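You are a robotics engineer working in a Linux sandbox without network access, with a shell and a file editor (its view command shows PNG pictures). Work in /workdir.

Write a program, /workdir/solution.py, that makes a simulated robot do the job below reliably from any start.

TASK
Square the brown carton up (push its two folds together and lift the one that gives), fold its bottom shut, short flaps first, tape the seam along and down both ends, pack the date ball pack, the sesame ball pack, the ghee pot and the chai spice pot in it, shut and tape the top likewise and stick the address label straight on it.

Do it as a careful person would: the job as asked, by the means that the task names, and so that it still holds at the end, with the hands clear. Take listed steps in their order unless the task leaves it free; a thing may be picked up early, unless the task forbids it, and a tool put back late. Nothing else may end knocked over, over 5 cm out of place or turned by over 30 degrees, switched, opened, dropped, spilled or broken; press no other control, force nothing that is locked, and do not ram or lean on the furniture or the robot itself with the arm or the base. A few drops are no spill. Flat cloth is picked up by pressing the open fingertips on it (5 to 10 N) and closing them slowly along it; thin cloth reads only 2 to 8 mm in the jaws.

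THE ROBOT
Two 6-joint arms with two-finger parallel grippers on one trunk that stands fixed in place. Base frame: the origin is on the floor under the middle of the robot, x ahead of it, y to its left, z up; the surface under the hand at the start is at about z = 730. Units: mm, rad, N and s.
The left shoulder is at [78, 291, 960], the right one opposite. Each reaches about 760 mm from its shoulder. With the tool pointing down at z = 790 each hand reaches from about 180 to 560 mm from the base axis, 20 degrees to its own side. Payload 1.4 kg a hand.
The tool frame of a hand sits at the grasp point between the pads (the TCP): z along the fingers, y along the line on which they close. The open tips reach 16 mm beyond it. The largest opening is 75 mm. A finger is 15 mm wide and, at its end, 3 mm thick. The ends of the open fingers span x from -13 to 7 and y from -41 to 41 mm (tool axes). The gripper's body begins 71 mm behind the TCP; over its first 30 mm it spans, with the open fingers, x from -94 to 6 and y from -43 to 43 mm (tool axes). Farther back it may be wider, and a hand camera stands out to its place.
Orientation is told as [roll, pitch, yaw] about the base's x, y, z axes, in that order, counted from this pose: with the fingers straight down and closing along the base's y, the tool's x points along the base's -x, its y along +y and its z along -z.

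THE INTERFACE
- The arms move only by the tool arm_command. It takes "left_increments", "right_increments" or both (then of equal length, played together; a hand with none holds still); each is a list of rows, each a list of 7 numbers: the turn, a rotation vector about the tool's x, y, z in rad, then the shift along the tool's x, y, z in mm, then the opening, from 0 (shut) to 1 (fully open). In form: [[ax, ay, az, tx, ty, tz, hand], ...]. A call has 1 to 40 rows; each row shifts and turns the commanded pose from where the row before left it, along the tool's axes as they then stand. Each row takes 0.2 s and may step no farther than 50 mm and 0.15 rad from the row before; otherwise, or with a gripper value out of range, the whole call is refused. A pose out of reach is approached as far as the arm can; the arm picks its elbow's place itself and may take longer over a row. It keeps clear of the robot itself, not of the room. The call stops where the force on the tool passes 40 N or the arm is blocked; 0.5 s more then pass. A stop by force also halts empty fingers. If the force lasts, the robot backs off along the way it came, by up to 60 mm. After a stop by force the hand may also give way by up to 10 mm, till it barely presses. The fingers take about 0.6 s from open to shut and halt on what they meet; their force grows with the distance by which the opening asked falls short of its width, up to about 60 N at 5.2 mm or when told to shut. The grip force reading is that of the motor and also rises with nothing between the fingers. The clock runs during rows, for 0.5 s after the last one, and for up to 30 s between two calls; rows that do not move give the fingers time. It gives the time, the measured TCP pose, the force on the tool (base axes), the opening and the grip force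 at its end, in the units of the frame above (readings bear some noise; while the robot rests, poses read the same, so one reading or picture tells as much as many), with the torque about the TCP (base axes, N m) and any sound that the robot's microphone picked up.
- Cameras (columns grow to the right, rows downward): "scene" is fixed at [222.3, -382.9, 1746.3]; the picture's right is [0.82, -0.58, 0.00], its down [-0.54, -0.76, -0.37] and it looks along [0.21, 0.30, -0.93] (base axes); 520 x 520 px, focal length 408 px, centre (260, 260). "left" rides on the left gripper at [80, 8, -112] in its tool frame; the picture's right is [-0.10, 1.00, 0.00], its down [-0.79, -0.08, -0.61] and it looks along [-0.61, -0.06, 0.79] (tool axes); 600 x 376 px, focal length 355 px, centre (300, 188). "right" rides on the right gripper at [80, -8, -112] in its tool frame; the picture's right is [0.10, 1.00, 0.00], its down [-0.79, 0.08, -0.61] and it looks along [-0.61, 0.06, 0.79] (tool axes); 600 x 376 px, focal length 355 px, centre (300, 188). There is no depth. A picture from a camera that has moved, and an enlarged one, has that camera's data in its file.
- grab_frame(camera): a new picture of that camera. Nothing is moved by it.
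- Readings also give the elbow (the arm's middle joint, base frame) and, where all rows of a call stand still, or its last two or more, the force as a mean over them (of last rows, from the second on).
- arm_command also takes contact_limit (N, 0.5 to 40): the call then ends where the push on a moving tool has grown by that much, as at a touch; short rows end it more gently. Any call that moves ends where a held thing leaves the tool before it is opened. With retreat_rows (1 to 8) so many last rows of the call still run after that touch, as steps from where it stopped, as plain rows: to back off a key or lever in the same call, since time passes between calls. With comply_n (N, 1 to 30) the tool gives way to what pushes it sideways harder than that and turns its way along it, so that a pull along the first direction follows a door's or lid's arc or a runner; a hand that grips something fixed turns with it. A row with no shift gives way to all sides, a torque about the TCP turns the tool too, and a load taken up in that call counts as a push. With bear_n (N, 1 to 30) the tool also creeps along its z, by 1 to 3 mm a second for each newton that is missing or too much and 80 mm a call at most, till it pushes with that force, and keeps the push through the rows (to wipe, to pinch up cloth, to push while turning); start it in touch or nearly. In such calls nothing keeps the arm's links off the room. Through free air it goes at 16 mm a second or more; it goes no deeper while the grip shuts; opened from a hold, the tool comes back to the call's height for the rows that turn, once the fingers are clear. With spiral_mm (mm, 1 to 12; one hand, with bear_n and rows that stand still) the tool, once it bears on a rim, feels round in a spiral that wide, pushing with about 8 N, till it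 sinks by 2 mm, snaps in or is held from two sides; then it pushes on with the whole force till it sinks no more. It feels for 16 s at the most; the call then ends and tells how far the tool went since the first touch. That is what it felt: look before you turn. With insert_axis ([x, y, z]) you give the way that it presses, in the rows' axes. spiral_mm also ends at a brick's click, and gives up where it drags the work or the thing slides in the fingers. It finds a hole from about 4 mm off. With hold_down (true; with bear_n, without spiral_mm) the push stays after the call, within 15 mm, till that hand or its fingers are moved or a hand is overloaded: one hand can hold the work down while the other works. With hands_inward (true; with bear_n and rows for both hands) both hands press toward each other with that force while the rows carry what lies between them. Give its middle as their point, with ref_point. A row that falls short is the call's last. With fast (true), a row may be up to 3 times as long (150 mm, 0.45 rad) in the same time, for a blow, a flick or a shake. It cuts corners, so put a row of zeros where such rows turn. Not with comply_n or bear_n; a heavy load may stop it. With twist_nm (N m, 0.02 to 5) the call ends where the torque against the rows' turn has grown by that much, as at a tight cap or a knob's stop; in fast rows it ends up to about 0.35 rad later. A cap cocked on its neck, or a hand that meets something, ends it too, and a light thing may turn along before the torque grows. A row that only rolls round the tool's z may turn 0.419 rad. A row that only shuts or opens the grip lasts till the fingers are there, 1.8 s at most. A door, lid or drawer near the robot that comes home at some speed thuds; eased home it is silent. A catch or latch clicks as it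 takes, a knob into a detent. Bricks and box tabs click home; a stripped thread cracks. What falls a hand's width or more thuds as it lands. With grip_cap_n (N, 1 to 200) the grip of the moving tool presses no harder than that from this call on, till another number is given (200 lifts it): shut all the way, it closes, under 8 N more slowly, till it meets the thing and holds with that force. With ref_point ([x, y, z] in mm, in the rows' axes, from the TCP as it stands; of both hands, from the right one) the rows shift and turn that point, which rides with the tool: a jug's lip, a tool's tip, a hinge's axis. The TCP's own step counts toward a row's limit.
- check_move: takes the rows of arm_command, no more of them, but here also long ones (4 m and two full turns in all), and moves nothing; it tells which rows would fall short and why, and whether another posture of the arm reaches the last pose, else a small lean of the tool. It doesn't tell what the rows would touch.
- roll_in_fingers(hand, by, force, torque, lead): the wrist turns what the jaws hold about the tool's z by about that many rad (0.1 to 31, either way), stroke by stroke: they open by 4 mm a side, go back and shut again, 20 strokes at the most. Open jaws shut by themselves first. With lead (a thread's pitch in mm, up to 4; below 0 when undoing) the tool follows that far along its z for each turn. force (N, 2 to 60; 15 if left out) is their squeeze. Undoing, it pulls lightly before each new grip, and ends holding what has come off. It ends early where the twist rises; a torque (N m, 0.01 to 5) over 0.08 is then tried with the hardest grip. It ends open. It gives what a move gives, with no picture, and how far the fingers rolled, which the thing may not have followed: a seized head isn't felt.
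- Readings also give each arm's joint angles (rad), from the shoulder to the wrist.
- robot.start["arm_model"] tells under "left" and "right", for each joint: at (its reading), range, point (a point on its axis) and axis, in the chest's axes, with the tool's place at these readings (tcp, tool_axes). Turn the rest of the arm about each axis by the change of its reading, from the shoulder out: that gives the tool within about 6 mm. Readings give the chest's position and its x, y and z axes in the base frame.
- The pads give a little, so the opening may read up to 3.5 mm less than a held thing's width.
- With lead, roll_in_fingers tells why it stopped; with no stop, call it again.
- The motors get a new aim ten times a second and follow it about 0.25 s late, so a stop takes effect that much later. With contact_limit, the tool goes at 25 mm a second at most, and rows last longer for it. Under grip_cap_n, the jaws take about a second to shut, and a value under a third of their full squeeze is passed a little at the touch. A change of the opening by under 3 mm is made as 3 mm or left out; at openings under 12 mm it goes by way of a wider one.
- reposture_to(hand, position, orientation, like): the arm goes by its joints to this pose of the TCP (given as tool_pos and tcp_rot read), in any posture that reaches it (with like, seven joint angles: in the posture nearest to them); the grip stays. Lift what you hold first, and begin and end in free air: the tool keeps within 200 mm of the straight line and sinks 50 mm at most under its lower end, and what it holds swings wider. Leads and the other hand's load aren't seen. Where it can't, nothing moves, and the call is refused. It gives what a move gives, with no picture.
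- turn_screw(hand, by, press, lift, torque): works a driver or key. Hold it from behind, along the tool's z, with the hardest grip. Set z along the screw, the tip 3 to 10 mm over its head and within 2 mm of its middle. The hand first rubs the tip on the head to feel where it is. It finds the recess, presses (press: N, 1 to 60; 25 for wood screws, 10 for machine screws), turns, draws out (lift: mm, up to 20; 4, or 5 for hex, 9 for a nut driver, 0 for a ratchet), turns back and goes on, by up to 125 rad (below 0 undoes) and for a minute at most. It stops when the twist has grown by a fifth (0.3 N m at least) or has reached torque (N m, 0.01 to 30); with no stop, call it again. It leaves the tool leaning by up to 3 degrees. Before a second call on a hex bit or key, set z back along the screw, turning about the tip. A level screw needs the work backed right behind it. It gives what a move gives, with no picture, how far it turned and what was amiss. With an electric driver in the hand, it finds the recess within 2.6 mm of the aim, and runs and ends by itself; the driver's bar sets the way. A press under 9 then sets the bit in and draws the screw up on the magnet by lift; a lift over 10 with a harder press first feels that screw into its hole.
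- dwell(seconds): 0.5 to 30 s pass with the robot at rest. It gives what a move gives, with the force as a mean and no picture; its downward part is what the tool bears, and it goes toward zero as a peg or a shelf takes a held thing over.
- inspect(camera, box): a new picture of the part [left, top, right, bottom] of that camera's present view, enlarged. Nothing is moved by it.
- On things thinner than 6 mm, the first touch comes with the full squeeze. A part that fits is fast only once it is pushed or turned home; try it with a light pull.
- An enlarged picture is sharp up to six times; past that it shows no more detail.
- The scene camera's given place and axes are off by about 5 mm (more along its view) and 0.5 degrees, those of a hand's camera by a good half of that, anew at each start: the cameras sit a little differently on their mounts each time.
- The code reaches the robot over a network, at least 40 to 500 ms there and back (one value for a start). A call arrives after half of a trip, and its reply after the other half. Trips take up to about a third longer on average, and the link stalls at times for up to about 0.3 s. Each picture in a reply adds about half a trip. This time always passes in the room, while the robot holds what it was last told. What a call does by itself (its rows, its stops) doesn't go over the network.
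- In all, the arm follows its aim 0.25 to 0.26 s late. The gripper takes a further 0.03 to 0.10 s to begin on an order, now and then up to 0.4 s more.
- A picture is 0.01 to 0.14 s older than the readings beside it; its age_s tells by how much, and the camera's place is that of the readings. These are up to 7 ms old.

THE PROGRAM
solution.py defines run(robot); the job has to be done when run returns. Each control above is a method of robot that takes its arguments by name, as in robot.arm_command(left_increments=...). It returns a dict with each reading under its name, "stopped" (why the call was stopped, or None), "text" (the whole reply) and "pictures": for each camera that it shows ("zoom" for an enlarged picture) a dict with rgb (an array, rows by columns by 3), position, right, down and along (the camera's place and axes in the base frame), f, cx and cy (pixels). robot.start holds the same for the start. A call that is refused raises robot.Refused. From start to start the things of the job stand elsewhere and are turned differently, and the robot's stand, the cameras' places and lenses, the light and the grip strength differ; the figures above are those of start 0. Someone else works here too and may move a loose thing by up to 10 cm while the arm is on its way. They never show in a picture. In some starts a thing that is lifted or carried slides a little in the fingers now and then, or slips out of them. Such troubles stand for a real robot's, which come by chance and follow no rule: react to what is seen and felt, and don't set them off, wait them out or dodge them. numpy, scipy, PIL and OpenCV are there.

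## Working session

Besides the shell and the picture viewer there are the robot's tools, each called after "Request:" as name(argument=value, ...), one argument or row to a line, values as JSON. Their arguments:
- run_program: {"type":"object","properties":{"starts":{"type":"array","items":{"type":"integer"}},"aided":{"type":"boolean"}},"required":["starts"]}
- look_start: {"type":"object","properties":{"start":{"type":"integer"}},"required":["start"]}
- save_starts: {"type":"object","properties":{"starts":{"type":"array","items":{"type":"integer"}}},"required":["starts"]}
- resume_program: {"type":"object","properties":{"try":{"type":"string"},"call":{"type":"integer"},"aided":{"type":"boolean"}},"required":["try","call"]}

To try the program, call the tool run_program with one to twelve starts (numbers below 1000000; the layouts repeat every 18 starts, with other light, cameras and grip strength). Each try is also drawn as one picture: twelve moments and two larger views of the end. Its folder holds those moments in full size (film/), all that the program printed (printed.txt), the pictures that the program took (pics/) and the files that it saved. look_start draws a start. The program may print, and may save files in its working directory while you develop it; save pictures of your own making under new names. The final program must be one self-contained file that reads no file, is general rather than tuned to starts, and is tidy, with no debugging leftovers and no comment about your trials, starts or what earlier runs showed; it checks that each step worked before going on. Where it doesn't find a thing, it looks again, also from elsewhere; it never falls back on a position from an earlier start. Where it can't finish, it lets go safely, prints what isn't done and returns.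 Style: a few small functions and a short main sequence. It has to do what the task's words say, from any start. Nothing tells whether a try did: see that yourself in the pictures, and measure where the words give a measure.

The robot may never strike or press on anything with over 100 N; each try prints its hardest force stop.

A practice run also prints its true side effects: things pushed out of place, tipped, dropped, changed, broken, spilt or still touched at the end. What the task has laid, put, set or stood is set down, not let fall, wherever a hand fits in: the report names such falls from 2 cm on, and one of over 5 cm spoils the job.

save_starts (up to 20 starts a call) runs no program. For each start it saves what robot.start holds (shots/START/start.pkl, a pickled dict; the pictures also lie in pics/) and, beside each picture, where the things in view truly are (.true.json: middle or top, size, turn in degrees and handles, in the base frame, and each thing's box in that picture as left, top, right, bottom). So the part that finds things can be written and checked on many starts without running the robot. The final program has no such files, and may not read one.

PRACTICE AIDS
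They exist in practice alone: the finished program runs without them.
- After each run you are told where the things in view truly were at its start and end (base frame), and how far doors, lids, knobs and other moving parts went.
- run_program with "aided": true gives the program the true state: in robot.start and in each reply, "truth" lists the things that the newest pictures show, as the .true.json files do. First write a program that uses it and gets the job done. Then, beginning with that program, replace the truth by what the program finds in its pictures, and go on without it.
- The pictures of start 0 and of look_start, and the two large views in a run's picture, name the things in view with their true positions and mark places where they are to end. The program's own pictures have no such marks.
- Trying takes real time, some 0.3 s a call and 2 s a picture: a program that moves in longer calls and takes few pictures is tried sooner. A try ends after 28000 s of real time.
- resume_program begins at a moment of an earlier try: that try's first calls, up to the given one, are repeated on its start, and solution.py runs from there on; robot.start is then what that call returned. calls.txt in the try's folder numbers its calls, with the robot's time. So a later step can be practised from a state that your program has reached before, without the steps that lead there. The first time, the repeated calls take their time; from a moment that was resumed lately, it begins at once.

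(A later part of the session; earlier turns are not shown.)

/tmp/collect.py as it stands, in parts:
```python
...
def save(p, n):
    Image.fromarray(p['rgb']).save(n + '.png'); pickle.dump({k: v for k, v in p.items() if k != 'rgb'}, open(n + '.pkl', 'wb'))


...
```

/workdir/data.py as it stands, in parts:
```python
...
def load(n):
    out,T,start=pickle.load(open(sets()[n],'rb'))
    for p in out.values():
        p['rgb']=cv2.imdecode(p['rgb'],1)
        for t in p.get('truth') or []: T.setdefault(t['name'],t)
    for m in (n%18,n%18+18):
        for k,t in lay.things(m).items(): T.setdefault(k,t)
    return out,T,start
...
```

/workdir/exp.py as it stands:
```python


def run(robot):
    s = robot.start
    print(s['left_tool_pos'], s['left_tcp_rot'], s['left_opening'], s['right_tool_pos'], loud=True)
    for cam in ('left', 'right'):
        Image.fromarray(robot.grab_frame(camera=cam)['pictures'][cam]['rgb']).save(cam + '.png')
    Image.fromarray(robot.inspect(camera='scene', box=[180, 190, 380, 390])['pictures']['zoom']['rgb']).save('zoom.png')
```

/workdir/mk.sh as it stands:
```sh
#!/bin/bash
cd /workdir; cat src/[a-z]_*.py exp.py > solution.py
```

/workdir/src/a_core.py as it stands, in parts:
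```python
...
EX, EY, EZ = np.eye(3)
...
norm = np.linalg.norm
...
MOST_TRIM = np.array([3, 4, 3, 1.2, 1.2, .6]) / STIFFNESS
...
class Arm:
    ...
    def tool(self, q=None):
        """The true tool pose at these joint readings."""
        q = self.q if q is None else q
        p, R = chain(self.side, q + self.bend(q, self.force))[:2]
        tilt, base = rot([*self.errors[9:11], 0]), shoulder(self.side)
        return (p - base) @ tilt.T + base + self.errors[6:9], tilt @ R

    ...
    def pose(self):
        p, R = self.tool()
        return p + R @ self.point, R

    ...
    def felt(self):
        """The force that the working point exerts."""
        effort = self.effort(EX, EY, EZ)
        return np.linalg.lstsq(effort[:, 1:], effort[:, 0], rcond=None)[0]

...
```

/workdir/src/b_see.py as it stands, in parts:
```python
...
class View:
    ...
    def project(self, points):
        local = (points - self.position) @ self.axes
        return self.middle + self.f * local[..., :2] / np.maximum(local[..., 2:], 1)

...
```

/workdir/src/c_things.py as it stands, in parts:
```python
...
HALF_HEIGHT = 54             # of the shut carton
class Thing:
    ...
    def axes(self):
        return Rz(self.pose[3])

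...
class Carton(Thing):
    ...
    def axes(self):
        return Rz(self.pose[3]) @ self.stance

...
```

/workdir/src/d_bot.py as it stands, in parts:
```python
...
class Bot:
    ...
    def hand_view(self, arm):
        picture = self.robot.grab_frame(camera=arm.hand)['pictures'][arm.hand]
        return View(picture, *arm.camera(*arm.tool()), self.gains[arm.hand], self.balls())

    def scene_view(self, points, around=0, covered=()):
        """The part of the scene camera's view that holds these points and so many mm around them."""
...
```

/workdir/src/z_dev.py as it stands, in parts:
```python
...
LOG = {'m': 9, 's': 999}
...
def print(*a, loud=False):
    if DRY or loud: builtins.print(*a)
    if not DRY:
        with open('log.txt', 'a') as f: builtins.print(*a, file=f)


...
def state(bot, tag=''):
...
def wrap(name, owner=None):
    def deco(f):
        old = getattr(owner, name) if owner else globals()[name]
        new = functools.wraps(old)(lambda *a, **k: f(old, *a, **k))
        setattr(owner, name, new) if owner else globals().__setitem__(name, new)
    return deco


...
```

```bash
cd /workdir && cat src/g_fold.py && cat src/i_pack.py; cat x_lab.py x_tape.py; cat r.sh f.sh rep.sh
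```

```text
# ---------------------------------------------------------------- folding

def flap_way(bot, kind, side, angle, radius, force=0, shift=0, off=5, grip=0, both=False):
    """A fingertip on a flap's outer face."""
    carton = bot.carton
    crease, along, normal = carton.flap(kind, side, angle)
    folded = {(1, kind, s): angle for s in ((1, -1) if both else (side,))}
    return dict(p=carton.centre + crease + radius * along + shift * carton.axes[:, 1 - kind] + off * normal,
                force=-force * normal, grip=grip, boxes=bot.boxes('carton') + carton.boxes(folded))


def straddle(carton, side, tilts, lean=0):
    """Tool axes whose fingers close across the carton, the +y finger toward one long wall."""
    return carton.axes @ Rz(90 - 90 * side) @ Rx(-lean) @ Ry(-np.array(tilts)) @ DOWN


def bearable(arm, way):
    """Less force where the joints would give so far that the robot takes the arm for blocked."""
    give = norm(np.subtract(*arm.motors(way['p'], way['R'], way['force'])))
    return dict(way, force=way['force'] * .2 / max(give, .2))


def back_off(bot, *arms, by=50):
    """Back along the fingers, or upward where that is out of reach."""
    def away(arm, p, R):
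        return next((to for to in (p - by * R[:, 2], p + by * EZ, p + by / 2 * EZ) if arm.margin(to, R) > 0), p)
    bot.relax(*arms)
    bot.move({arm: [dict(p=away(arm, *arm.goal))] for arm in arms}, 15)


def withdraw(bot):
    """Take the hands off whatever they touch, put back what they hold, and park."""
    for arm in bot.arms:
        arm.goal = arm.pose()
    back_off(bot, *bot.arms, by=40)
    for arm in sorted(bot.arms, key=lambda arm: arm.mass):
        if arm.load:
            set_down(bot, arm, *arm.taken)
        bot.park(arm)


def crease_ways(bot, pusher, holder):
    for arm in bot.arms:
        arm.use(TIP)
    tilt, yaw = grid(range(0, 43, 3), range(-180, 180, 15))
    pin = [dict(p=bot.carton.at(50 * holder.side, -79, 0) + h * EZ, force=-f * EZ, bear=EZ * (f > 0), grip=.7, boxes=bot.boxes(),
                turns=Rz(yaw) @ Ry(-tilt) @ DOWN, cost=tilt / 12) for h, f in ((45, 0), (5, 0), (0, 8), (0, 18))]
    orient(holder, pin, steady=50)
    pin[-1] = bearable(holder, pin[-1])
    others = holder.room(pin[-1]['p'], pin[-1]['R'], pin[-1]['force'], .7)
    push = [dict(flap_way(bot, SHORT, pusher.side, a, 55, min(2.3 * i, 4.5), 20, 4 if i else 25), others=others)
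            for i, a in enumerate((0, 0, 12, 24, 36, 48, 60, 72))]
    orient(pusher, push)
    return {holder: pin, pusher: push}


def crease_short_flap(bot, side):
    """Bend a short flap in while the other hand pins the lying carton square. Between the long flaps it then keeps it so."""
    if bot.tries:
        lay_ready(bot)
    carton, (pusher, holder) = bot.carton, bot.arms[::side]
    pin, push = approach(bot, carton, lambda: crease_ways(bot, pusher, holder)).values()
    angle = max(range(84, 95, 2), key=lambda angle: fit(bot.views, carton.like(angle=angle), 8, 2)[1])
    along, middle = carton.axes[:, 0], carton.centre
    top = pin[-1]['p'] + 2 * WALLS[1] * np.cos(np.radians(angle + side)) * along
    bot.follow({holder: pin[1:2]})
    bot.move({holder: [*pin[2:], dict(p=top)]}, 8)
    for way in push[1:]:
        bot.follow({pusher: [way], holder: [dict(p=top, force=pin[-1]['force'] - .4 * (way['force'] @ along) * along, bear=EZ)]})
    sunk = holder.pose()[0][2] < top[2] - 15
    bot.relax(pusher)
    bot.move({pusher: [dict(way, force=0) for way in push[-2::-1]]}, 15)
    back_off(bot, holder)
    if sunk:
        raise Failed('the carton has sunk under the hand')
    carton.angle, carton.angles[1, SHORT, side] = 87, 36
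    bot.park()
    if norm(locate(bot, carton, reach=50, turn=15).centre - middle) > 35:
        raise Failed('the carton has given way instead of the flap')


def fold_short_flaps(bot):
    """Fold both at once; a crease springs back, so they go far beyond level."""
    carton = bot.carton

    def plan():
        plans, start = {}, max(min(carton.angles[1, SHORT, side] for side in (1, -1)) - 8, 0)
        for arm, end in ((bot.left, 100), (bot.right, 160)):
            arm.use(TIP)
            angles = [start, start, *np.linspace(start + 6, 98, 8), *np.linspace(98, end, 5)[1:]]
            plans[arm] = [flap_way(bot, SHORT, arm.side, a, 55, min(2 * i, 4.5), off=5 if i else 24, both=True)
                          for i, a in enumerate(angles)]
        return orient_pair(plans)
    plans = approach(bot, carton, plan)
    bot.follow({arm: ways[1:] for arm, ways in plans.items()})
    bot.relax(*plans)
    bot.move({arm: [dict(way, force=0) for way in ways[:4:-1]] for arm, ways in plans.items()}, 12)
    back_off(bot, *plans)
    carton.angle = np.clip(carton.angle, 87.5, 92.5)
    carton.angles.update({(1, SHORT, 1): 58, (1, SHORT, -1): 94})
    seen = read_flaps(bot, SHORT, 0, 36, 58, 94)
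    if seen[1] < 30 or seen[-1] < 90:
        raise Failed('a short flap does not stay down')


LONG_ANGLES = 0, 0, 8, 18, 30, 42, 54, 65, 76, 88


def fold_near_flap(bot):
    """The left hand holds its short flap down and backs the far wall, while the right one folds the near long flap."""
    carton, (left, right) = bot.carton, bot.arms

    def plan():
        left.use(finger(-1, 62))
        brace = [dict(flap_way(bot, SHORT, 1, a, 35, f, -15, off, 62 / 75), boxes=bot.boxes('carton'))
                 for a, f, off in ((60, 0, 30), (60, 0, 30), (65, 1, 4), (85, 3, 3), (102, 5, 3))]
        orient(left, brace, straddle(carton, -1, range(30, 65, 5)))
        for way, back in zip(brace, (75, 0)):
            way['p'] = way['p'] - back * way['R'][:, 2] - 8 * carton.axes[:, 1]
        return {left: brace}
    bot.park(right)
    brace, across = approach(bot, carton, plan)[left], carton.axes[:, 1]
    bot.follow({left: brace[1:]})
    carton.angles[1, SHORT, 1] = 100
    right.use(finger(-1, 66))
    near = [dict(flap_way(bot, LONG, 1, a, 57, min(3 * i, 7), 62, 4 if i else 22, 66 / 75), others=bot.other(right))
            for i, a in enumerate(LONG_ANGLES)]
    orient(right, near, straddle(carton, 1, range(-30, 45, 5), 20))
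    bot.start({right: near})
    bot.follow({right: near[1:],
                left: [dict(force=brace[-1]['force'] - (way['force'] @ across) * across, bear=EZ) for way in near[1:]]})
    carton.angles[1, LONG, 1] = 88


def fold_far_flap(bot):
    """The right hand holds the near flap down and backs the near wall, while the left one folds the far long flap."""
    carton, (left, right) = bot.carton, bot.arms
    across = carton.axes[:, 1]
    right.trim = np.zeros(6)
    for radius in (50, 43, 36):
        right.use(finger(-1, radius + 8))
        bot.go(right, 4, **flap_way(bot, LONG, 1, 90, radius, 11, 62, 2, (radius + 8) / 75))
    bot.relax(left)
    bot.go(left, p=left.goal[0] - 95 * left.goal[1][:, 2] - 6 * across)
    carton.angles[1, SHORT, 1] = 88
    left.use(TIP)
    far = [flap_way(bot, LONG, -1, a, np.interp(a, (18, 60), (60, 49)), min(2.6 * i, 7.5), 62, 5 if i else 24)
           for i, a in enumerate(LONG_ANGLES)]
    brace = [dict(force=-11 * EZ - (way['force'] @ across) * across, bear=EZ) for way in far]
    for way, mate in zip(far, brace):
        way['others'] = right.room(*right.goal, mate['force'])
    orient(left, far)
    bot.start({left: far})
    bot.follow({left: far[1:], right: brace[1:]})
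    bot.relax(left, right)
    bot.move({arm: [dict(p=arm.goal[0] + 65 * EZ - 30 * arm.side * across)] for arm in bot.arms}, 10)
    carton.angles.update({(1, LONG, side): 48 for side in (1, -1)})


def fold_shut(bot):
    if bot.carton.angles[1, LONG, 1]:
        bot.carton.angles[1, LONG, 1] = 48
        if all(read_flaps(bot, LONG, 0, 48).values()):
            return
    bring(bot, bot.station, loose=2)
    if not bot.carton.angles[1, LONG, 1]:
        fold_short_flaps(bot)
    fold_near_flap(bot)
    fold_far_flap(bot)
    if not all(read_flaps(bot, LONG, 0, 48).values()):
        raise Failed('a long flap has not folded')


# ---------------------------------------------------------------- packing

FLOOR = -44


def count_in(bot, thing, floor):
    """Count a thing among the carton's contents if it was let go between its walls."""
    carton = bot.carton
    x, y, _ = (thing.centre - carton.centre) @ carton.axes
    if abs(x) < WALLS[0] and abs(y) < WALLS[1]:
        carton.contents.append(box((x, y, floor + thing.size[2] / 2), thing.size, carton.axes.T @ thing.axes))
        del bot.things[thing.name]


def stow_ways(bot, thing, at, turn, xs, y, floor, yaws):
    """Down between the flaps, leaning as the hand needs room; at the end the thing is almost level."""
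    carton, ways = bot.carton, []
    length, width, height = thing.size
    boxes = bot.boxes('carton', 'table', thing.name) + carton.boxes()[:-4]
    for h in (130 - floor + 15, 110 - floor * .75, 75 - floor * .5, 40 - floor * .25, 25, 0):
        free = h / 160
        leans = np.linspace(-1, 1, 5)
        x, dy, lean, pitch, yaw = grid(xs, (0, -y * free / 2), leans * (13 + 12 * free), leans * (450 / length + 4 + 22 * free), yaws)
        axes = carton.axes @ Rx(lean) @ Ry(pitch) @ Rz(yaw)
        low = abs(axes[:, 2]) @ thing.size / 2
        centres = carton.centre + np.column_stack([x, y + dy, floor + low + h]) @ carton.axes.T
        ways.append(dict(p=centres + axes @ at, turns=axes @ turn, boxes=boxes, grip=(width + 3) / 75,
                         cost=(low - height / 2) / (4 if h == 0 else 40)))
    return ways


def plan_packing(bot, thing, side, floor):
    """The hold that serves both to take a thing and to stow it."""
    left, plans = bot.left, []
    length, width, height = thing.size
    round_ = length == width
    left.use(np.zeros(3))
    for tilt in ((0, 15, 30, 42) if round_ else (25, 32, 39, 46)):
        turn = Ry(-tilt) @ DOWN
        at = np.array([0 if round_ else length / 2 - 14, 0, height / 2 - 19]) - turn @ TIP * [not round_, 0, 1]
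        way, lean, skew = grid(range(0, 360, 15), [0], [0]) if round_ else grid((0, 180), range(-24, 25, 8), range(-16, 17, 8))
        axes = thing.axes @ Rz(way)
        take = [dict(p=thing.centre + axes @ at + h * (axes @ Rx(lean))[..., 2], turns=axes @ Rx(lean) @ Rz(skew) @ turn,
                     cost=abs(lean) / 8 + abs(skew) / 4, grip=(width + 20) / 75, boxes=bot.boxes(thing.name, 'board')) for h in (60, 0)]
        cost = orient(left, take, steady=50)
        for way in take:
            way['grip'] = min(way['grip'] + .45 * abs(way['R'][2, 1]) + .08 * bot.tries, 1)
        left.hold(thing, at, turn)
        stow = stow_ways(bot, thing, at, turn, (0, 20, 40) if round_ else (-22, -12, 0), 32 * side, floor,
                         range(0, 360, 20) if round_ else (176, 180, 184))
        plans.append((cost + orient(left, stow), take, stow, (at, turn)))
        left.empty()
    return min(plans, key=lambda plan: plan[0])[1:]


def pack(bot, name):
    """The packs go side by side on the floor, the pots on them."""
    left, number, chosen = bot.left, GOODS.index(name), {}
    floor = FLOOR + 38 * (number > 1)
    if name in bot.things:
        count_in(bot, bot.things[name], floor)
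    if name not in bot.things:
        return
    bring(bot, bot.bay)
    thing = bot.things[name]
    width = thing.size[1]

    def plan():
        take, chosen['stow'], chosen['hold'] = plan_packing(bot, thing, (1, -1)[number % 2], floor)
        return {left: take}
    bot.follow({left: approach(bot, thing, plan)[left][1:]}, 1.5, 12)
    stow = chosen['stow']
    grasp(bot, left, thing, *chosen['hold'], width, 18)
    bot.travel(left, stow[0]['p'], stow[0]['R'])
    bot.follow({left: [dict(way, grip=0) for way in stow]}, 2.5, 12)
    if left.pose()[0][2] > left.goal[0][2] + 12:
        raise Failed(f'the {name} does not go down')
    count_in(bot, bot.note_release(left), floor)
    bot.jaws(left, width + 12)
    bot.follow({left: [dict(p=way['p'], R=way['R']) for way in stow[-2::-1]]}, 5, 12)


def pull_packs(bot):
    """Draw both packs toward the left end, where the hand had no room for them, so that the right flap can fold in."""
    bring(bot, bot.bay)
    carton, left = bot.carton, bot.left
    left.use(TIP)
    tilt, yaw = grid(range(30, 60, 4), (176, 180, 184))
    boxes = bot.boxes('carton', 'table') + carton.boxes()[2:-4]
    stops = ((-90, 150), (-95, 100), (-99, 50), (-101, 5), (-101, -24), (-84, -24), (-68, -24), (-76, -20), (-80, 20), (-85, 80), (-85, 150))
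    ways = [dict(p=carton.at(x - (0, 4, -3, 7, 2, -6)[bot.tries] * (x < -90), 0, z), grip=56 / 75, boxes=boxes) for x, z in stops]
    orient(left, ways, carton.axes @ Rz(yaw) @ Ry(-tilt) @ DOWN)
    bot.start({left: ways})
    bot.follow({left: ways[1:]}, 2.5, 12)
    carton.contents = [box((8, 32 * side, FLOOR + 19), 2 * half) for side, (_, half, _) in zip((1, -1), carton.contents)]
MOST_TRIES = 1
@wrap('move', Bot)
def _(old, bot, plans, *a, **k):
    r = old(bot, plans, *a, **k); a = bot.left
    if a in plans and bot.robot.n < 1030 and a.grip < .4:
        show(bot, a)
        if a.grip == 0 and norm(a.goal[0] - bot.things['label'].centre) < 330: peek(bot, f'l{bot.robot.n}', a.goal[0] + 30 * bot.things['label'].axes[:, 0] - 30 * EZ, 330); print('     ', [(t['name'], t['centre'], t['yaw']) for t in bot.robot.truth if 'label' in t['name']])
    if bot.robot.n > 1035: raise Halt
    return r
MOST_TRIES = 1
@wrap('move', Bot)
def _(old, bot, plans, *a, **k):
    r = old(bot, plans, *a, **k); a = bot.right
    if a in plans and a.load and a.load.name == 'tape gun' and norm(a.point) > 100 and 'carton' in bot.things:
        c = bot.carton; p, R = a.pose(); f = lambda v: np.round(v, 0).astype(int)
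        g = (a.goal[0] - c.centre) @ c.axes - HALF_HEIGHT * EZ; q = (p - c.centre) @ c.axes - HALF_HEIGHT * EZ
        print('   ', bot.robot.n, 'g', f(g), 'at', f(q), 'F', np.round(a.force @ c.axes, 1), 'felt', np.round(a.felt() @ c.axes, 1), 'trim', f'{abs(a.trim / MOST_TRIM).max():.2f}', re.findall(r'\b(rip|snap)\b', bot.robot.last['text']))
    return r
#!/bin/bash
# r.sh run first last [verbose] [extra-file]: resume from a step
cd /workdir; d=$(basename $(ls -d runs/$1* | head -1))
{ echo; echo; [ -n "$5" ] && cat $5; echo "def run(robot):"; echo "    global VERBOSE"; echo "    VERBOSE = ${4:-1}"; echo "    steps(robot, 0, $3, '$d/ck$2.pkl', before=globals().get('before'))"; } > exp.py; ./mk.sh
python3 - <<E
import pickletools,pickle,sys,types
class U(pickle.Unpickler):
    def find_class(s,m,n): return type(n,(),{}) if m=='sol' else super().find_class(m,n)
print('$d', U(open('runs/$d/ck$2.pkl','rb')).load()[1])
E
#!/bin/bash
# f.sh last [extra]: fresh run
cd /workdir; { echo; echo; [ -n "$2" ] && cat $2; echo "def run(robot):"; echo "    steps(robot, 0, $1, before=globals().get('before'))"; } > exp.py; ./mk.sh
#!/bin/bash
# rep.sh RUN: flags, stops and tape counts of a batch
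cd /workdir; for d in runs/$1_*; do echo "== $d $(grep -c '^#' $d/log.txt) $(grep -o 'rips.*' $d/log.txt | tr '\n' ' ') $(grep 'label turn' $d/log.txt | tail -1)"; grep -h '!!\|<<<' $d/log.txt | grep -v "^#14 .* s -[6-9]l\|^#0" | sed 's/hand out of reach, approached as far as the arm can//; s/ t[0-9]* cpu [0-9]*//; s/the commanded pose.*//' | cut -c1-130 | head -${2:-6}; done
```

```bash
cd /workdir && cat src/b_see.py; python3 - <<'E'
import json,glob
f=sorted(glob.glob('shots/*/pics/*scene.true.json'))[0]
d=json.load(open(f))
for t in (d if isinstance(d,list) else d.get('things',d)):
    if 'tape' in t['name'] or 'label' in t['name']: print(t)
E
ls runs | tail -20
```

```text
# ---------------------------------------------------------------- fitting shapes to pictures

TINTS = dict(wood=(114, 83, 57), white=(107, 101, 98), cream=(108, 100, 82), purple=(91, 50, 59), orange=(122, 62, 17),
             green=(53, 96, 51), red=(128, 40, 32), slate=(62, 66, 72))


def shares(rgb):
    rgb = np.float32(rgb) + 1
    return rgb / rgb.sum(-1, keepdims=True)


def blur(image, sigma):
    return cv2.GaussianBlur(image, (0, 0), sigma)


def white_balance(picture):
    """The gains that give the table top its own colour."""
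    view = View(picture, picture['position'], camera_axes(picture))
    colours = shares(view.sample(picture['rgb'], grid(range(300, 700, 8), range(-500, 500, 8), [TABLE]).T[None])[0])
    colours = colours[colours[:, 0] - colours[:, 2] > .13]
    return shares(TINTS['wood']) / np.median(colours, 0) if len(colours) > 50 else 1


class View:
    """A picture with its camera's true place. What the arms' balls and these boxes cover is left out."""

    def __init__(self, picture, position, axes, gain=1, balls=np.zeros((0, 4)), boxes=()):
        self.picture, self.position, self.axes, self.f, self.gain = picture, position, axes, picture['f'], gain
        self.middle = np.array([picture['cx'], picture['cy']]) - .5
        self.free, self.blurred = np.ones(picture['rgb'].shape[:2], np.uint8), {}
        for corners, _ in solid_faces(boxes):
            cv2.fillConvexPoly(self.free, np.int32(self.project(corners)), 0)
        for (u, v), depth, r in zip(self.project(balls[:, :3]), (balls[:, :3] - position) @ axes[:, 2], balls[:, 3]):
            if depth > 1.4 * r:
                cv2.circle(self.free, (int(u), int(v)), int(self.f * (r + 2) / depth), 0, -1)

    def project(self, points):
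        local = (points - self.position) @ self.axes
        return self.middle + self.f * local[..., :2] / np.maximum(local[..., 2:], 1)

    def scale(self, point):
        """Pixels to the mm."""
        return self.f / max((point - self.position) @ self.axes[:, 2], 80)

    def sample(self, image, points):
        pixels = np.float32(self.project(points))
        return cv2.remap(image, pixels[..., 0], pixels[..., 1], cv2.INTER_CUBIC)

    def evidence(self):
        """Maps of edges in eight directions, then of each tint."""
        rgb = np.float32(self.picture['rgb'])
        y, x = np.mgrid[-7:8, -7:8]
        slopes = []
        for angle in np.arange(8) * 22.5:
            along, across = arc(angle, x, y), arc(angle, y, -x)
            kernel = across * np.exp(-across ** 2 / 2 - along ** 2 / 14)
            slopes.append(norm(cv2.filter2D(np.log(rgb + 8), -1, kernel / (kernel * across).sum()), axis=-1))
        busy = .012 + 2 * blur(np.max(slopes, 0), 3)
        edges = [np.clip((slopes[k] - slopes[k - 4]) / busy, 0, .7) - .08 for k in range(8)]
        colour, tints = shares(blur(rgb, .8) * self.gain) - 1 / 3, []
        for tint in shares(list(TINTS.values())) - 1 / 3:
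            depth = np.clip(colour @ tint / (tint @ tint), 1, 1.35)         # colours deepen in shadow
            tints.append(np.exp(-((colour - depth[..., None] * tint) ** 2).sum(-1) / .004) - .1)
        return [layer * self.free for layer in edges + tints]

    def evidence_at(self, points, ways, layers, sigma):
        """The evidence for edges that run these ways through the points, or for a tint (layers from 8 on)."""
        if sigma not in self.blurred:
            self.blurred[sigma] = np.array([np.pad(np.float16(blur(layer, sigma)), 1) for layer in self.evidence])
        maps, pixels = self.blurred[sigma], self.project(points)
        du, dv = np.moveaxis(self.project(points + ways) - pixels, -1, 0)
        layers = np.where(layers < 8, np.rint(np.arctan2(dv, du) * 8 / np.pi).astype(int) % 8, layers)
        u, v = np.moveaxis(np.clip(np.rint(pixels) + 1, 0, np.array(maps.shape[:0:-1]) - 1).astype(int), -1, 0)
        return np.float32(maps[layers, v, u])


def rectangle(centre, a, b):
    return np.array([centre + i * np.array(a) + j * np.array(b) for i, j in ((1, 1), (1, -1), (-1, -1), (-1, 1))], float)


def disc(centre, radius):
    return centre + radius * Rz(np.arange(0, 360, 20.))[:, :, 0]


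def solid_faces(boxes, tint=None):
    sides = [(centre, (R * half).T) for centre, half, R in boxes]
    return [(rectangle(centre + s * side[k], side[k - 1], side[k - 2]), tint) for centre, side in sides for k in range(3) for s in (1, -1)]


def samples(faces, spacing):
    """Points on the faces' edges with their directions, and points on tinted faces; with the map to look each up in."""
    found = []
    for corners, tint in faces:
        middle = corners.mean(0)
        for a, b in zip(corners, np.roll(corners, 1, 0)):
            count = int(norm(b - a) / spacing) + 1
            for i in range(count):
                p = a + (i + .5) / count * (b - a)
                found.append([*p, *unit(b - a), 0])
                if tint:
                    found.append([*(middle + (.85, .6, .75, .35)[len(found) // 2 % 4] * (p - middle)), *EX, 8 + list(TINTS).index(tint)])
    found = np.array(found)
    return found[:, :3], found[:, 3:6], found[:, 6].astype(int)


def visible(points, eye, boxes):
    free = np.ones(len(points), bool)
    for centre, half, R in boxes:
        start, ray = (points - centre) @ R, unit(eye - points) @ R + 1e-9
        ends = (np.array([[-1], [1]])[..., None] * np.maximum(half - 1.5, .2) - start) / ray
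        free &= np.maximum(ends.min(0).max(1), 4) > ends.max(0).min(1)
    return free


def placed(boxes, pose):
    turn = Rz(pose[3])
    return [(pose[:3] + turn @ centre, half, turn @ R) for centre, half, R in boxes]


class Judge:
    """Scores poses (x, y, z, yaw) of a shape, by those of its samples that the views show at a pose nearby."""

    def __init__(self, views, faces, solids, pose, step):
        size = np.ptp(np.vstack([corners for corners, _ in faces]), axis=0).max()
        points, ways, layers = samples(faces, min(size / 5, 3 + 2.5 * step))
        at, self.parts = points @ Rz(pose[3]).T + pose[:3], []
        for view in views:
            seen = visible(at, view.position, placed(solids, pose))
            sigma = 2 ** np.rint(np.log2(max(.45 * step * view.scale(pose[:3]), .5)))
            self.parts.append((view, points[seen], ways[seen], layers[seen], sigma))
        self.tinted = np.concatenate([part[3] for part in self.parts]) >= 8

    def evidence(self, poses):
        turns = Rz(poses[:, 3]).transpose(0, 2, 1)
        return np.hstack([view.evidence_at(points @ turns + poses[:, None, :3], ways @ turns, layers, sigma)
                          for view, points, ways, layers, sigma in self.parts])

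    def scores(self, poses):
        """A wrong tint counts more than a missing edge."""
        batches = map(self.evidence, np.array_split(poses, len(poses) // 1500 + 1))
        return np.concatenate([found.sum(1) + 3 * np.minimum(found[:, self.tinted], 0).sum(1) for found in batches])

    def sureness(self, pose):
        """Over 1 where both the edges and the tints are found well enough."""
        found = self.evidence(pose[None])[0]
        shown = np.concatenate([view.sample(view.free, points[None] @ Rz(pose[3]).T + pose[:3])[0] for view, points, *_ in self.parts])
        return min(found[kind].sum() / max(shown[kind].sum(), .45 * kind.sum() / len(self.parts)) / enough
                   for kind, enough in ((~self.tinted, .12), (self.tinted, .2)) if kind.any())


def fit(views, thing, reach, turn):
    """A thing's best pose within reach (x and y) and turn of where it is thought to be; its score, and how sure it is."""
    radius = max(norm(corners[:, :2], axis=1).max() for corners, _ in thing.faces)
    stride = np.array([1, 1, 0, min(57 / radius, turn)])
    step = first = 4 if np.max(reach) < 30 else 8 if np.max(reach) < 200 else 12
    spans = np.ceil([*np.broadcast_to(reach, 2), 0, turn] / np.maximum(stride * step, 1e-9))
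    best, moves = thing.pose[None], grid(*(np.arange(-n, n + 1) for n in spans)).T
    while step > .4:
        judge = Judge(views, thing.faces, thing.solids, best[0], step)
        for _ in range(1 if step == first else 3):
            poses = np.unique((best[:, None] + moves * stride * step).reshape(-1, 4).round(2), axis=0)
            best = poses[np.argsort(-judge.scores(poses))[:int(8 * min(step, 5) ** 2)]]
        moves, step = grid((-1, 0, 1), (-1, 0, 1), (0,), (-1, 0, 1)).T, step / 2
    return best[0], judge.scores(best[:1])[0], judge.sureness(best[0])
{'name': 'address label', 'centre': [694.0, -15.0, 805.0], 'size': [76.0, 114.0, 0.0], 'yaw': -72.0, 'tilt': 0, 'foot_top_z': [804.0, 806.0], 'box': [302, 170, 349, 215]}
103_start258
103_start260
104_start257
105_start257
106_start250
107_start250
108_start257
109_start271
109_start273
109_start275
109_start277
109_start278
109_start280
109_start282
109_start283
109_start285
109_start286
109_start287
110_start282
111_start275
```

```bash
cd /workdir && sed -n 95,300p src/a_core.py
```

```text
        best = np.minimum(best, near - radius)
    return best.reshape(balls.shape[:-1]) - balls[..., 3]


# ---------------------------------------------------------------- arm model (joint angles in rad)

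Q_LOW = np.array([-2.583, -1.535, .42, -1.535, .2, -2.059])
Q_HIGH = np.array([3.019, 2.059, 2.85, 1.535, 2.94, 2.059])
STIFFNESS = np.array([80, 80, 80, 10, 10, 10.])          # N m / rad of the joint servos
FRICTION = np.array([.4, .6, .6, .08, .05, .04])         # N m
FLEX = np.radians([.04, .04, .02, .4, .7, .7])           # per N m, unseen by the encoders
BACKLASH = np.radians([0, 0, 0, .15, .15, 0])
MOST_TRIM = np.array([3, 4, 3, 1.2, 1.2, .6]) / STIFFNESS
TIP, KNUCKLE, CAMERA = np.array([[-3, 0, 16], [-44, 0, -166.3], [88, 0, -120]])      # in the tool frame


def shoulder(side):
    return np.array([60, 300 * side, 960.])


def chain(side, q):
    """Tool position and axes, and each joint's point and axis."""
    q0, q1, q2, q3, q4, q5 = np.degrees(np.moveaxis(q, -1, 0))[..., None]
    out = arc(-side * q0, EX, EY)
    across, up = np.cross(EZ, out), EZ + 0 * out
    fore, hand, swing = q1 + q2 - 90, q1 + q2 + q3 - 90, side * (q4 - 90)
    base = shoulder(side) + 0 * out
    elbow = base + 20 * out + 264 * arc(q1, up, out)
    wrist = elbow + 245 * arc(fore, out, -up) + 60 * arc(fore, up, out)
    ahead, above = arc(hand, out, -up), arc(hand, up, out)
    knuckle = wrist + 74 * ahead
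    z = arc(swing, ahead, across)
    y = arc(-side * q5, arc(swing, across, -ahead), above)
    x = np.cross(y, z)
    return (knuckle + 166.3 * z + 44 * x, np.stack([x, y, z], -1),
            np.stack([base, base + 20 * out, elbow, wrist, knuckle, knuckle], -2),
            np.stack([-side * up, across, across, across, side * above, -side * z], -2))


def solve(side, p, R):
    """Joint angles for tool poses."""
    x, z = R[..., 0], R[..., 2]
    knuckle = p + R @ KNUCKLE - shoulder(side)
    out = unit(knuckle * [1, 1, 0])
    pitch = np.arctan2(-z[..., 2], dot(z, out))
    r, h = dot(knuckle, out) - 20 - 74 * np.cos(pitch), knuckle[..., 2] + 74 * np.sin(pitch)
    span = np.hypot(r, h)
    q1 = np.arctan2(r, h) - np.arccos(np.clip((264 ** 2 + span ** 2 - 245 ** 2 - 60 ** 2) / (528 * span), -1, 1))
    fore = np.arctan2(264 * np.cos(q1) - h, r - 264 * np.sin(q1)) + np.arctan2(60, 245)
    level = -arc(np.degrees(pitch)[..., None], EZ, out)
    return np.stack([-side * np.arctan2(out[..., 1], out[..., 0]), q1, fore - q1 + np.pi / 2, pitch - fore,
                     np.pi / 2 + side * np.arcsin(np.clip(dot(z, np.cross(EZ, out)), -1, 1)),
                     -side * np.arctan2(dot(np.cross(level, x), z), dot(level, x))], -1)


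def torques(links, force, at):
    """Joint torques of a force that acts at a point of the tool."""
    p, R, points, axes = links
    return dot(np.cross((p + R @ at)[..., None, :] - points, np.asarray(force)[..., None, :]), axes) / 1000


def own_weight(links):
    _, R, points, axes = links
    middles = [*np.moveaxis(points[..., 1:, :] + points[..., [2, 3, 4, 5, 5], :], -2, 0) / 2]
    middles[4] = middles[4] + 80 * R[..., 2]
    return sum(dot(np.cross(c[..., None, :] - points, -9.81e-3 * mass * EZ), axes) * (np.arange(6) <= k + 1)
               for k, (mass, c) in enumerate(zip((1.2, 1., .45, .4, .7), middles)))


def hand_balls(opening):
    """The gripper and its camera as balls in the tool frame."""
    finger = ((14, 2, -11), (6, 3, -19), (-4, 4, -28), (-16, 5, -39), (-30, 7, -52), (-46, 9, -72), (-60, 11, -94))
    return np.array([(x, s * (opening / 2 + r), z, r) for z, r, back in finger for s in (1, -1)
                     for x in np.linspace(5 - r, back + r, 2 - back // 36)]
                    + [(x, y, -85, 17) for x in (-80, -56, -32, -8) for y in (-29, 0, 29)]
                    + [(-44, 0, -120, 36), (-44, 0, -150, 36), (*CAMERA, 22)]
                    + [(x, 0, -125, 9) for x in (5, 25, 45, 62)], float)


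def link_balls(side, q):
    _, _, points, axes = chain(side, q)
    shares = ((1, .25), (1, .6), (2, 0), (2, .25), (2, .5), (2, .75), (3, 0), (3, .5), (4, 0))
    motor = .1 * points[..., 3, :] + .9 * points[..., 4, :] + 66 * side * axes[..., 4, :]
    centres = np.stack([(1 - k) * points[..., i, :] + k * points[..., i + 1, :] for i, k in shares] + [motor], -2)
    return np.concatenate([centres, np.full(centres.shape[:-1] + (1,), 44.)], -1)


class Arm:
    """One arm. `goal` is the true pose wanted of its working `point`, which is to push with `force`."""

    def __init__(self, hand, reply):
        self.hand, self.side = hand, 1 if hand == 'left' else -1
        self.errors = np.zeros(17)                       # joint offsets, base shift and tilt, camera shift and turn
        self.point, self.grip = TIP, 1.
        self.empty()
        self.read(reply)
        self.restart()
        (p, R), picture = self.reading, reply['pictures'][hand]
        self.mount = (picture['position'] - p) @ R, R.T @ camera_axes(picture)

    def read(self, reply):
        self.q = np.delete(reply[self.hand + '_joint angles'], 2)
        self.reading = (np.array(reply[self.hand + '_tool_pos'], float),
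                        Rotation.from_euler('xyz', reply[self.hand + '_tcp_rot']).as_matrix() @ DOWN)
        self.opening = reply[self.hand + '_opening']

    def restart(self):
        """Go on from where the arm stands, as the robot does after a stop."""
        self.command, self.force, self.trim = self.reading, np.zeros(3), np.zeros(6)
        self.goal = self.pose()

    def hold(self, thing, at, turn):
        """Note that the TCP holds a thing at this point of it, with these axes."""
        balls = thing.balls()
        self.load, self.grasp = thing, (at, turn)
        self.held = np.column_stack([(balls[:, :3] - at) @ turn, balls[:, 3]])
        self.mass, self.centre = thing.mass, (thing.heavy - at) @ turn

    def empty(self):
        self.load, self.held, self.mass, self.centre = None, np.zeros((0, 4)), 0, np.zeros(3)

    def strain(self, links, force):
        return torques(links, -9.81 * self.mass * EZ, self.centre) - torques(links, force, self.point)

    def bend(self, q, force):
        links = chain(self.side, q)
        load = own_weight(links) + self.strain(links, force)
        return self.errors[:6] + FLEX * load + BACKLASH * np.tanh(load / .1)

    def tool(self, q=None):
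        """The true tool pose at these joint readings."""
        q = self.q if q is None else q
        p, R = chain(self.side, q + self.bend(q, self.force))[:2]
        tilt, base = rot([*self.errors[9:11], 0]), shoulder(self.side)
        return (p - base) @ tilt.T + base + self.errors[6:9], tilt @ R

    def camera(self, tcp, R):
        return tcp + R @ (self.mount[0] + self.errors[11:14]), R @ rot(self.errors[14:]) @ self.mount[1]

    def pose(self):
        p, R = self.tool()
        return p + R @ self.point, R

    def correct(self, bear=np.zeros(3)):
        """Trim the command by what the point misses of its goal, except the way it bears on something."""
        miss = self.goal[0] - self.pose()[0]
        rest = (miss @ bear) * bear
        trim = self.trim + .7 * (self.motors(self.goal[0] - rest, self.goal[1], self.force)[0] - self.q)
        self.trim = trim / max(1, abs(trim / MOST_TRIM).max())
        return norm(miss - rest)

    def use(self, point):
        """Work with another point of the tool."""
        p, R = self.goal
        self.goal, self.point = (p + R @ (np.array(point) - self.point), R), np.array(point, float)

    def motors(self, p, R, force):
        """Joint readings at a true pose of the working point, and the command that holds it there."""
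        tilt, base = rot([*self.errors[9:11], 0]), shoulder(self.side)
        q = solve(self.side, (p - R @ self.point - base - self.errors[6:9]) @ tilt + base, tilt.T @ R)
        seen = q - self.bend(q, force)
        return seen, seen - self.strain(chain(self.side, q), force) / STIFFNESS

    def aim(self, p, R, force):
        command = self.motors(p, R, force)[1] + self.trim
        return chain(self.side, np.clip(command, Q_LOW + .004, Q_HIGH - .004))[:2]

    def effort(self, *ways):
        """The servos' torques beyond the load, and those of a newton along each of these ways; in units of joint friction."""
        links = chain(self.side, self.q)
        torque = STIFFNESS * (solve(self.side, *self.command) - self.q) + self.strain(links, np.zeros(3))
        return np.column_stack([torque, *(torques(links, way, self.point) for way in ways)]) / FRICTION[:, None]

    def felt(self):
        """The force that the working point exerts."""
        effort = self.effort(EX, EY, EZ)
        return np.linalg.lstsq(effort[:, 1:], effort[:, 0], rcond=None)[0]

    def margin(self, p, R, force=np.zeros(3)):
        """How far (rad) poses are from the arm's limits."""
        both = np.stack(self.motors(p, R, force))
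        off_shoulder = [norm((p + R @ (part - self.point) - shoulder(self.side))[..., :2], axis=-1) / 200 - .6 for part in (KNUCKLE, CAMERA)]
        stretch = 1.1 * (both[..., 2].min(0) - .24) ** 2 - .035
        return np.min([np.minimum(both - Q_LOW, Q_HIGH - both).min((0, -1)), *off_shoulder, stretch], 0)

    def shape(self, grip=None):
        return np.vstack([hand_balls(75 * (self.grip if grip is None else grip)), self.held])

    def balls(self, p, R, grip=None):
        """The arm with its load, at poses of the working point."""
        shape, tcp = self.shape(grip), p - R @ self.point
        hand = tcp[..., None, :] + shape[:, :3] @ np.swapaxes(R, -1, -2)
        hand = np.concatenate([hand, np.broadcast_to(shape[:, 3:], hand.shape[:-1] + (1,))], -1)
        return np.concatenate([hand, link_balls(self.side, solve(self.side, tcp, R))], -2)

    def room(self, p, R, force, grip=None):
        """The arm where it is, and where its command lies as it pushes; the robot guards the latter."""
        tcp, turn = chain(self.side, solve(self.side, p - R @ self.point, R) - np.subtract(*self.motors(p, R, force)))[:2]
        return np.concatenate([self.balls(p, R, grip), self.balls(tcp + turn @ self.point, turn, grip)], -2)

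    def slack(self, R, p, boxes, force=np.zeros(3), others=(), grip=None, **_):
        """Clearance beyond a safety distance that shrinks to a touch at the working point."""
        reach = norm(self.shape(grip)[:, :3] - self.point, axis=1)
        wanted = np.append(np.clip(.2 * reach - 9, -9, 10), [15] * 10)
        slack = (gaps(self.balls(p, R, grip), boxes) - wanted).min(-1)
        return np.minimum(slack, gaps(self.room(p, R, force, grip), (), others).min(-1) - 22) if len(others) else slack
```

```bash
cd /workdir && cp -r src old/src5 && cat > x_gun.py <<'E'
MOST_TRIES = 1
def gunpic(bot, name, scene=False):
    a = bot.right; v = bot.hand_view(a); tcp, R = a.tool(); at, turn = a.grasp; axes = R @ turn.T; c = tcp - axes @ at
    views = [v] + ([bot.scene_view(np.array([c]), 170)] if scene else [])
    for k, v in enumerate(views):
        im = np.ascontiguousarray(v.picture['rgb']).copy()
        for corners, _ in a.load.faces:
            P = corners @ axes.T + c
            if ((P - v.position) @ v.axes[:, 2]).min() > 20: cv2.polylines(im, [np.int32(v.project(P) * 16)], True, (0, 255, 0), 1, cv2.LINE_AA, 4)
        Image.fromarray(im).save(f'{name}_{k}.png')
    print(name, 'model', c, axes.T.round(2).tolist(), [t for t in bot.robot.truth if 'tape' in t['name'] or 'gun' in t['name']])
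@wrap('move', Bot)
def _(old, bot, plans, *a, **k):
    r = old(bot, plans, *a, **k); a = bot.right
    if a in plans and a.load and a.load.name == 'tape gun':
        LOG['k'] = LOG.get('k', 0) + 1
        if LOG['k'] <= 2: gunpic(bot, f"g{LOG['k']}", True)
        if norm(a.point) > 100 and 'carton' in bot.things:
            c = bot.carton; p, R = a.pose(); f = lambda v: np.round(v, 0).astype(int)
            g = (a.goal[0] - c.centre) @ c.axes - HALF_HEIGHT * EZ; q = (p - c.centre) @ c.axes - HALF_HEIGHT * EZ
            print('   ', bot.robot.n, 'g', f(g), 'at', f(q), 'F', np.round(a.force @ c.axes, 1), 'felt', np.round(a.felt() @ c.axes, 1), 'trim', f'{abs(a.trim / MOST_TRIM).max():.2f}', re.findall(r'\b(rip|snap)\b', bot.robot.last['text']))
            if norm(g - [-134, 0, -48]) < 2 and 'g3' not in LOG: LOG['g3'] = 1; gunpic(bot, 'g3', True)
            if norm(g - [-126, 0, -8]) < 2 and 'g4' not in LOG: LOG['g4'] = 1; gunpic(bot, 'g4', True); state(bot)
            if norm(g - [-20, 0, 12]) < 2: gunpic(bot, 'g5', True); state(bot); raise Halt
    return r
E
./r.sh 109_start273 18 18 1 x_gun.py; cat runs/111_start275/log.txt | cut -c1-170 | head -50
```

```text
109_start273 961
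[402.6, -52.3, 914.8] [0.069, -0.71, -0.855] 36.3 [570.3, -235.1, 1064.8]
```

Request:
resume_program(
  try="109_start273",
  call=961,
  aided=true,
)

```text
start 273: the program ran to its end; ended at 1802 s after 37 calls; force stops 0; side effects: none; picture: runs/112_start273/film.png
truly, at the start (base frame, mm): brown carton middle [362.0, -220.0, 732.0], turned -112.0 degrees; date ball pack middle [320.0, 30.0, 761.0], turned -167.0 degrees; brown carton inside top [321.0, -204.0, 808.0], turned -112.0 degrees; sesame ball pack middle [301.0, 113.0, 761.0], turned -167.0 degrees; ghee pot middle [324.0, 216.0, 763.0], turned -167.0 degrees; chai spice pot middle [236.0, 196.0, 761.0], turned -167.0 degrees; address label middle [545.0, -45.0, 805.0], turned -102.0 degrees; order board middle [297.0, 128.0, 736.0], turned -167.0 degrees; brown carton left bottom flap middle [297.0, -156.0, 738.0], turned to 0.0 degrees (shut 90.0, open 0.0); brown carton front bottom flap middle [280.0, -187.0, 732.0], turned to 0.0 degrees (shut 90.0, open 0.0); brown carton left wall middle [375.0, -188.0, 738.0], turned to 2.0 degrees (shut 90.0, open 0.0); brown carton back bottom flap middle [224.0, -326.0, 741.0], turned to 0.0 degrees (shut 90.0, open 0.0); brown carton back wall middle [306.0, -359.0, 741.0], turned to 178.0 degrees (shut 90.0, open 0.0); brown carton left top flap middle [454.0, -219.0, 738.0], turned to 0.0 degrees (shut 90.0, open 0.0); label feeder middle [570.0, -51.0, 767.0], turned -102.0 degrees; brown carton front top flap middle [445.0, -253.0, 732.0], turned to 0.0 degrees (shut 90.0, open 0.0)
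truly, at the end (base frame, mm): brown carton middle [490.0, -146.0, 782.0], turned -52.0 degrees; sesame ball pack middle [439.0, -154.0, 756.0], turned 126.0 degrees; ghee pot middle [410.0, -218.0, 794.0], turned -164.0 degrees; chai spice pot middle [458.0, -179.0, 794.0], turned -20.0 degrees; address label middle [545.0, -45.0, 805.0], turned -102.0 degrees; red tape gun middle [293.0, -542.0, 759.0], turned 19.0 degrees; order board middle [297.0, 128.0, 736.0], turned -167.0 degrees; brown carton back wall middle [372.0, -245.0, 782.0], turned to 92.5 degrees (shut 90.0, open 0.0); brown carton right wall middle [500.0, -284.0, 782.0], turned to 87.5 degrees (shut 90.0, open 0.0); brown carton back top flap middle [397.0, -226.0, 856.0], turned to 53.1 degrees (shut 90.0, open 0.0); brown carton right top flap middle [475.0, -254.0, 827.0], turned to 93.3 degrees (shut 90.0, open 0.0); carton leaflet middle [680.0, -385.0, 863.0], turned -92.0 degrees
truly, parts that move: brown carton left bottom flap turns from 90 (shut) to 0 (open) degrees: 0 at the start, -1.3 to 101.7 on the way, 89.7 at the end; brown carton front bottom flap turns from 90 (shut) to 0 (open) degrees: 0 at the start, -4.6 to 90.6 on the way, 90 at the end; brown carton left wall turns from 90 (shut) to 0 (open) degrees: 2 at the start, 2 to 135 on the way, 87.5 at the end; brown carton back bottom flap turns from 90 (shut) to 0 (open) degrees: 0 at the start, -4.8 to 90.3 on the way, 90 at the end; brown carton back wall turns from 90 (shut) to 0 (open) degrees: 178 at the start, 45 to 178 on the way, 92.5 at the end; brown carton left top flap turns from 90 (shut) to 0 (open) degrees: 0 at the start, 0 to 106.8 on the way, 88.5 at the end; brown carton front top flap turns from 90 (shut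) to 0 (open) degrees: 0 at the start, 0 to 84.7 on the way, 42.4 at the end; brown carton back top flap turns from 90 (shut) to 0 (open) degrees: 0 at the start, -1.4 to 90.4 on the way, 53.1 at the end
  FAILED #18 @997 the tape gun has slipped from the fingers ['tape_seam:1703', 'pick_gun:1587', 'grasp:1558', 'go:787', 'move:744', 'heed:763']
```

```bash
cd /workdir && cut -c1-420 runs/112_start273/log.txt; ls runs/112_start273; tail -5 runs/112_start273/calls.txt | cut -c1-300; ls runs/109_start273/film; grep -n "" runs/109_start273/calls.txt | sed -n '994,1030p' | cut -c1-200
```

```text
  see 962 carton sure 1.7 [ 425 -191  782  135] moved [0 0 0 0]
  see 969 carton sure 1.8 [ 424 -191  782  135] moved [0 0 0 0]
  T 969  c[ 428 -197  782] d[-7  2  0] r[0 0 0] w87.5 up[88 93 ? ?] dn[90 ? 90 90]
       date  [ 30  25 -26] y3 t3
       sesam [ 27 -32 -27] y-3 t0
       ghee  [-5 31 12] y-23 t3
       chai  [ -4 -32  12] y31 t0
  see 981 carton sure 1.8 [ 430 -193  782  128] moved [-2 -4  0  3]
  see 986 tape g sure 2.0 [ 294 -537  759   20] moved [1 2 0 0]
  grip 994 21.8 tilt 14 az 20 yaw -160 e [ 0.4  0.5 -1.1]
  !! 995 stopped in row 5 (right hand): the held thing left the tool; the commanded pose is now the measured one
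  FAILED #18 @997 the tape gun has slipped from the fingers ['tape_seam:1703', 'pick_gun:1587', 'grasp:1558', 'go:787', 'move:744', 'heed:763']
    997  l [305.5 323.8 968.1] e [ 1.8 -1.8 -1.9] [ 0.1  0.4 -0.3] F [-0.1 -0.   0.1] o 0.0
    997  r [ 265.8 -571.   796.8] e [-0.1 -0.9 -0.3] [-0.3  0.1  0. ] F [-0.1  0.2  0.3] o 0.0
  T 998 f997 c[ 430 -196  782] d[-3  2  0] r[0 0 1] w87.5 up[? 93 53 ?] dn[? ? 90 ?]
       date  [ 31  25 -26] y3 t3
       sesam [ 27 -33 -26] y-3 t0
       ghee  [-4 30 12] y-23 t3
       chai  [ -4 -32  12] y31 t0
#18 tape the top @961 t1802 cpu 13 m 0.17 s 5 g 22  rips 17 snaps 1
blk.txt
calls.txt
ck18.pkl
f997.png
film
film.png
fit962.jpg
fit969.jpg
fit981.jpg
fit986.jpg
log.txt
pics
printed.txt
see962.pkl
see969.pkl
see981.pkl
see986.pkl
solution.py
994 1798.6 s arm_command
995 1800.4 s arm_command
996 1801.2 s reposture_to
997 1802.0 s reposture_to
998 1802.0 s inspect
00_0s.png
01_67s.png
02_136s.png
03_229s.png
04_358s.png
05_578s.png
06_793s.png
07_1028s.png
08_1271s.png
09_1568s.png
10_1936s.png
11_2333s.png
994:994 1799.7 s arm_command
995:995 1801.3 s arm_command
996:996 1802.5 s arm_command
997:997 1806.8 s arm_command
998:998 1807.6 s arm_command
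999:999 1808.3 s arm_command
1000:1000 1808.4 s inspect
1001:1001 1808.5 s grab_frame
1002:1002 1811.2 s arm_command
1003:1003 1812.8 s arm_command
1004:1004 1815.0 s arm_command
1005:1005 1816.8 s arm_command
1006:1006 1818.0 s arm_command
1007:1007 1826.8 s arm_command
1008:1008 1827.6 s arm_command
1009:1009 1828.4 s arm_command
1010:1010 1829.2 s arm_command
1011:1011 1830.9 s arm_command
1012:1012 1831.7 s arm_command
1013:1013 1833.7 s arm_command
1014:1014 1835.7 s arm_command
1015:1015 1837.4 s arm_command
1016:1016 1838.2 s arm_command
1017:1017 1839.0 s arm_command
1018:1018 1840.6 s arm_command
1019:1019 1843.6 s arm_command
1020:1020 1844.6 s arm_command
1021:1021 1845.4 s arm_command
1022:1022 1847.2 s arm_command
1023:1023 1848.0 s arm_command
1024:1024 1850.6 s arm_command
1025:1025 1852.3 s arm_command
1026:1026 1853.1 s arm_command
1027:1027 1854.1 s arm_command
1028:1028 1856.8 s arm_command
1029:1029 1857.8 s arm_command
1030:1030 1858.6 s arm_command
```

```bash
cd /workdir && grep -n "grip\|see\|FAILED\|^#" runs/109_start275/log.txt | sed -n '/#9 /,+12p' | cut -c1-200; sed -n '432,470p' runs/109_start275/calls.txt | tr '\n' ';'; cat runs/111_start275/solution.py | tail -30; cat runs/111_start275/printed.txt | cut -c1-400
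```

```text
64:#9 fold the bottom shut @271 t926 cpu 32 m 0.13 s -4r[ 512 -166  854] g 15 
66:  see 403 carton sure 1.8 [ 448 -114  856  136] moved [0 0 0 0]
68:  see 408 tape g sure 2.8 [ 405 -484  759   24] moved [ 0  0  0 -1]
69:  grip 414 22.0 tilt 14 az 24 yaw -156 e [-0.   0.1 -0.4]
70:  see 421 carton sure 1.5 [ 452 -114  856  136] moved [4 0 0 0]
73:  FAILED #10 @514 the tape was not heard to run all the way ['tape_seam:1744']
77:  see 520 carton sure 0.7 [416   4 856 153] moved [-35 118   0  17] NOT FOUND
78:  see 521 carton sure 0.7 [260 -14 856 118] moved [-192  100    0  -17] NOT FOUND
79:  see 525 carton sure 0.6 [ 476 -162  856  101] moved [ 24 -48   0 -35] NOT FOUND
80:  see 528 carton sure 0.8 [654 -58 856  93] moved [203  56   0 -42] NOT FOUND
82:  see 531 carton sure 0.7 [640 -80 856  94] moved [188  34   0 -41] NOT FOUND
83:  see 534 carton sure 0.6 [596 -52 856 101] moved [145  62   0 -35] NOT FOUND
84:  see 537 carton sure 0.4 [366 -20 856  96] moved [-86  94   0 -40] NOT FOUND
432 985.2 s arm_command;433 987.2 s arm_command;434 989.5 s arm_command;435 991.4 s arm_command;436 992.5 s arm_command;437 993.6 s arm_command;438 995.5 s arm_command;439 998.6 s arm_command;440 999.7 s arm_command;441 1000.8 s arm_command;442 1002.9 s arm_command;443 1005.8 s arm_command;444 1007.6 s arm_command;445 1010.8 s arm_command;446 1011.8 s arm_command;447 1013.7 s arm_command;448 1014.8 s arm_command;449 1015.8 s arm_command;450 1017.0 s arm_command;451 1019.3 s arm_command;452 1021.4 s arm_command;453 1024.0 s arm_command;454 1026.1 s arm_command;455 1030.8 s arm_command;456 1032.2 s arm_command;457 1033.3 s arm_command;458 1035.4 s arm_command;459 1037.3 s arm_command;460 1040.4 s arm_command;461 1041.6 s arm_command;462 1042.7 s arm_command;463 1043.8 s arm_command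;464 1046.9 s arm_command;465 1048.0 s arm_command;466 1049.1 s arm_command;467 1052.2 s arm_command;468 1053.3 s arm_command;469 1056.4 s arm_command;470 1059.3 s arm_command;            with open('blk.txt', 'a') as f: builtins.print(bot.robot.n, a.hand[0], int(a in moved), int('blocked' in (reply['stopped'] or '')), *np.round(d, 3), *np.round(p), file=f)
    return old(bot, reply, moved)


@wrap('set_down')
def _(old, *a):
    if LOG.get('tape'): print('  tape', LOG.pop('tape'))
    return old(*a)


@wrap('jaws', Bot)
def _(old, bot, arm, opening, force=200):
    old(bot, arm, opening, force)
    if opening == 0 and not DRY: print(f'  grip {bot.robot.n} {arm.opening:.1f} {told(arm.goal[1])} e', arm.pose()[0] - arm.goal[0])


@wrap('park', Bot)
def _(old, bot, *arms):
    old(bot, *arms)
    for a in arms or bot.arms:
        d = solve(a.side, *a.command) - a.q
        if not DRY and not a.load and abs(d * STIFFNESS / FRICTION).max() > 4.5: print('  !! drift', bot.robot.n, a.hand, np.round(d * STIFFNESS / FRICTION, 1))


def run(robot):
    s = robot.start
    print(s['left_tool_pos'], s['left_tcp_rot'], s['left_opening'], s['right_tool_pos'], loud=True)
    for cam in ('left', 'right'):
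        Image.fromarray(robot.grab_frame(camera=cam)['pictures'][cam]['rgb']).save(cam + '.png')
    Image.fromarray(robot.inspect(camera='scene', box=[180, 190, 380, 390])['pictures']['zoom']['rgb']).save('zoom.png')
[402.6, -52.3, 914.8] [0.069, -0.71, -0.855] 36.3 [570.3, -235.1, 1064.8]
```

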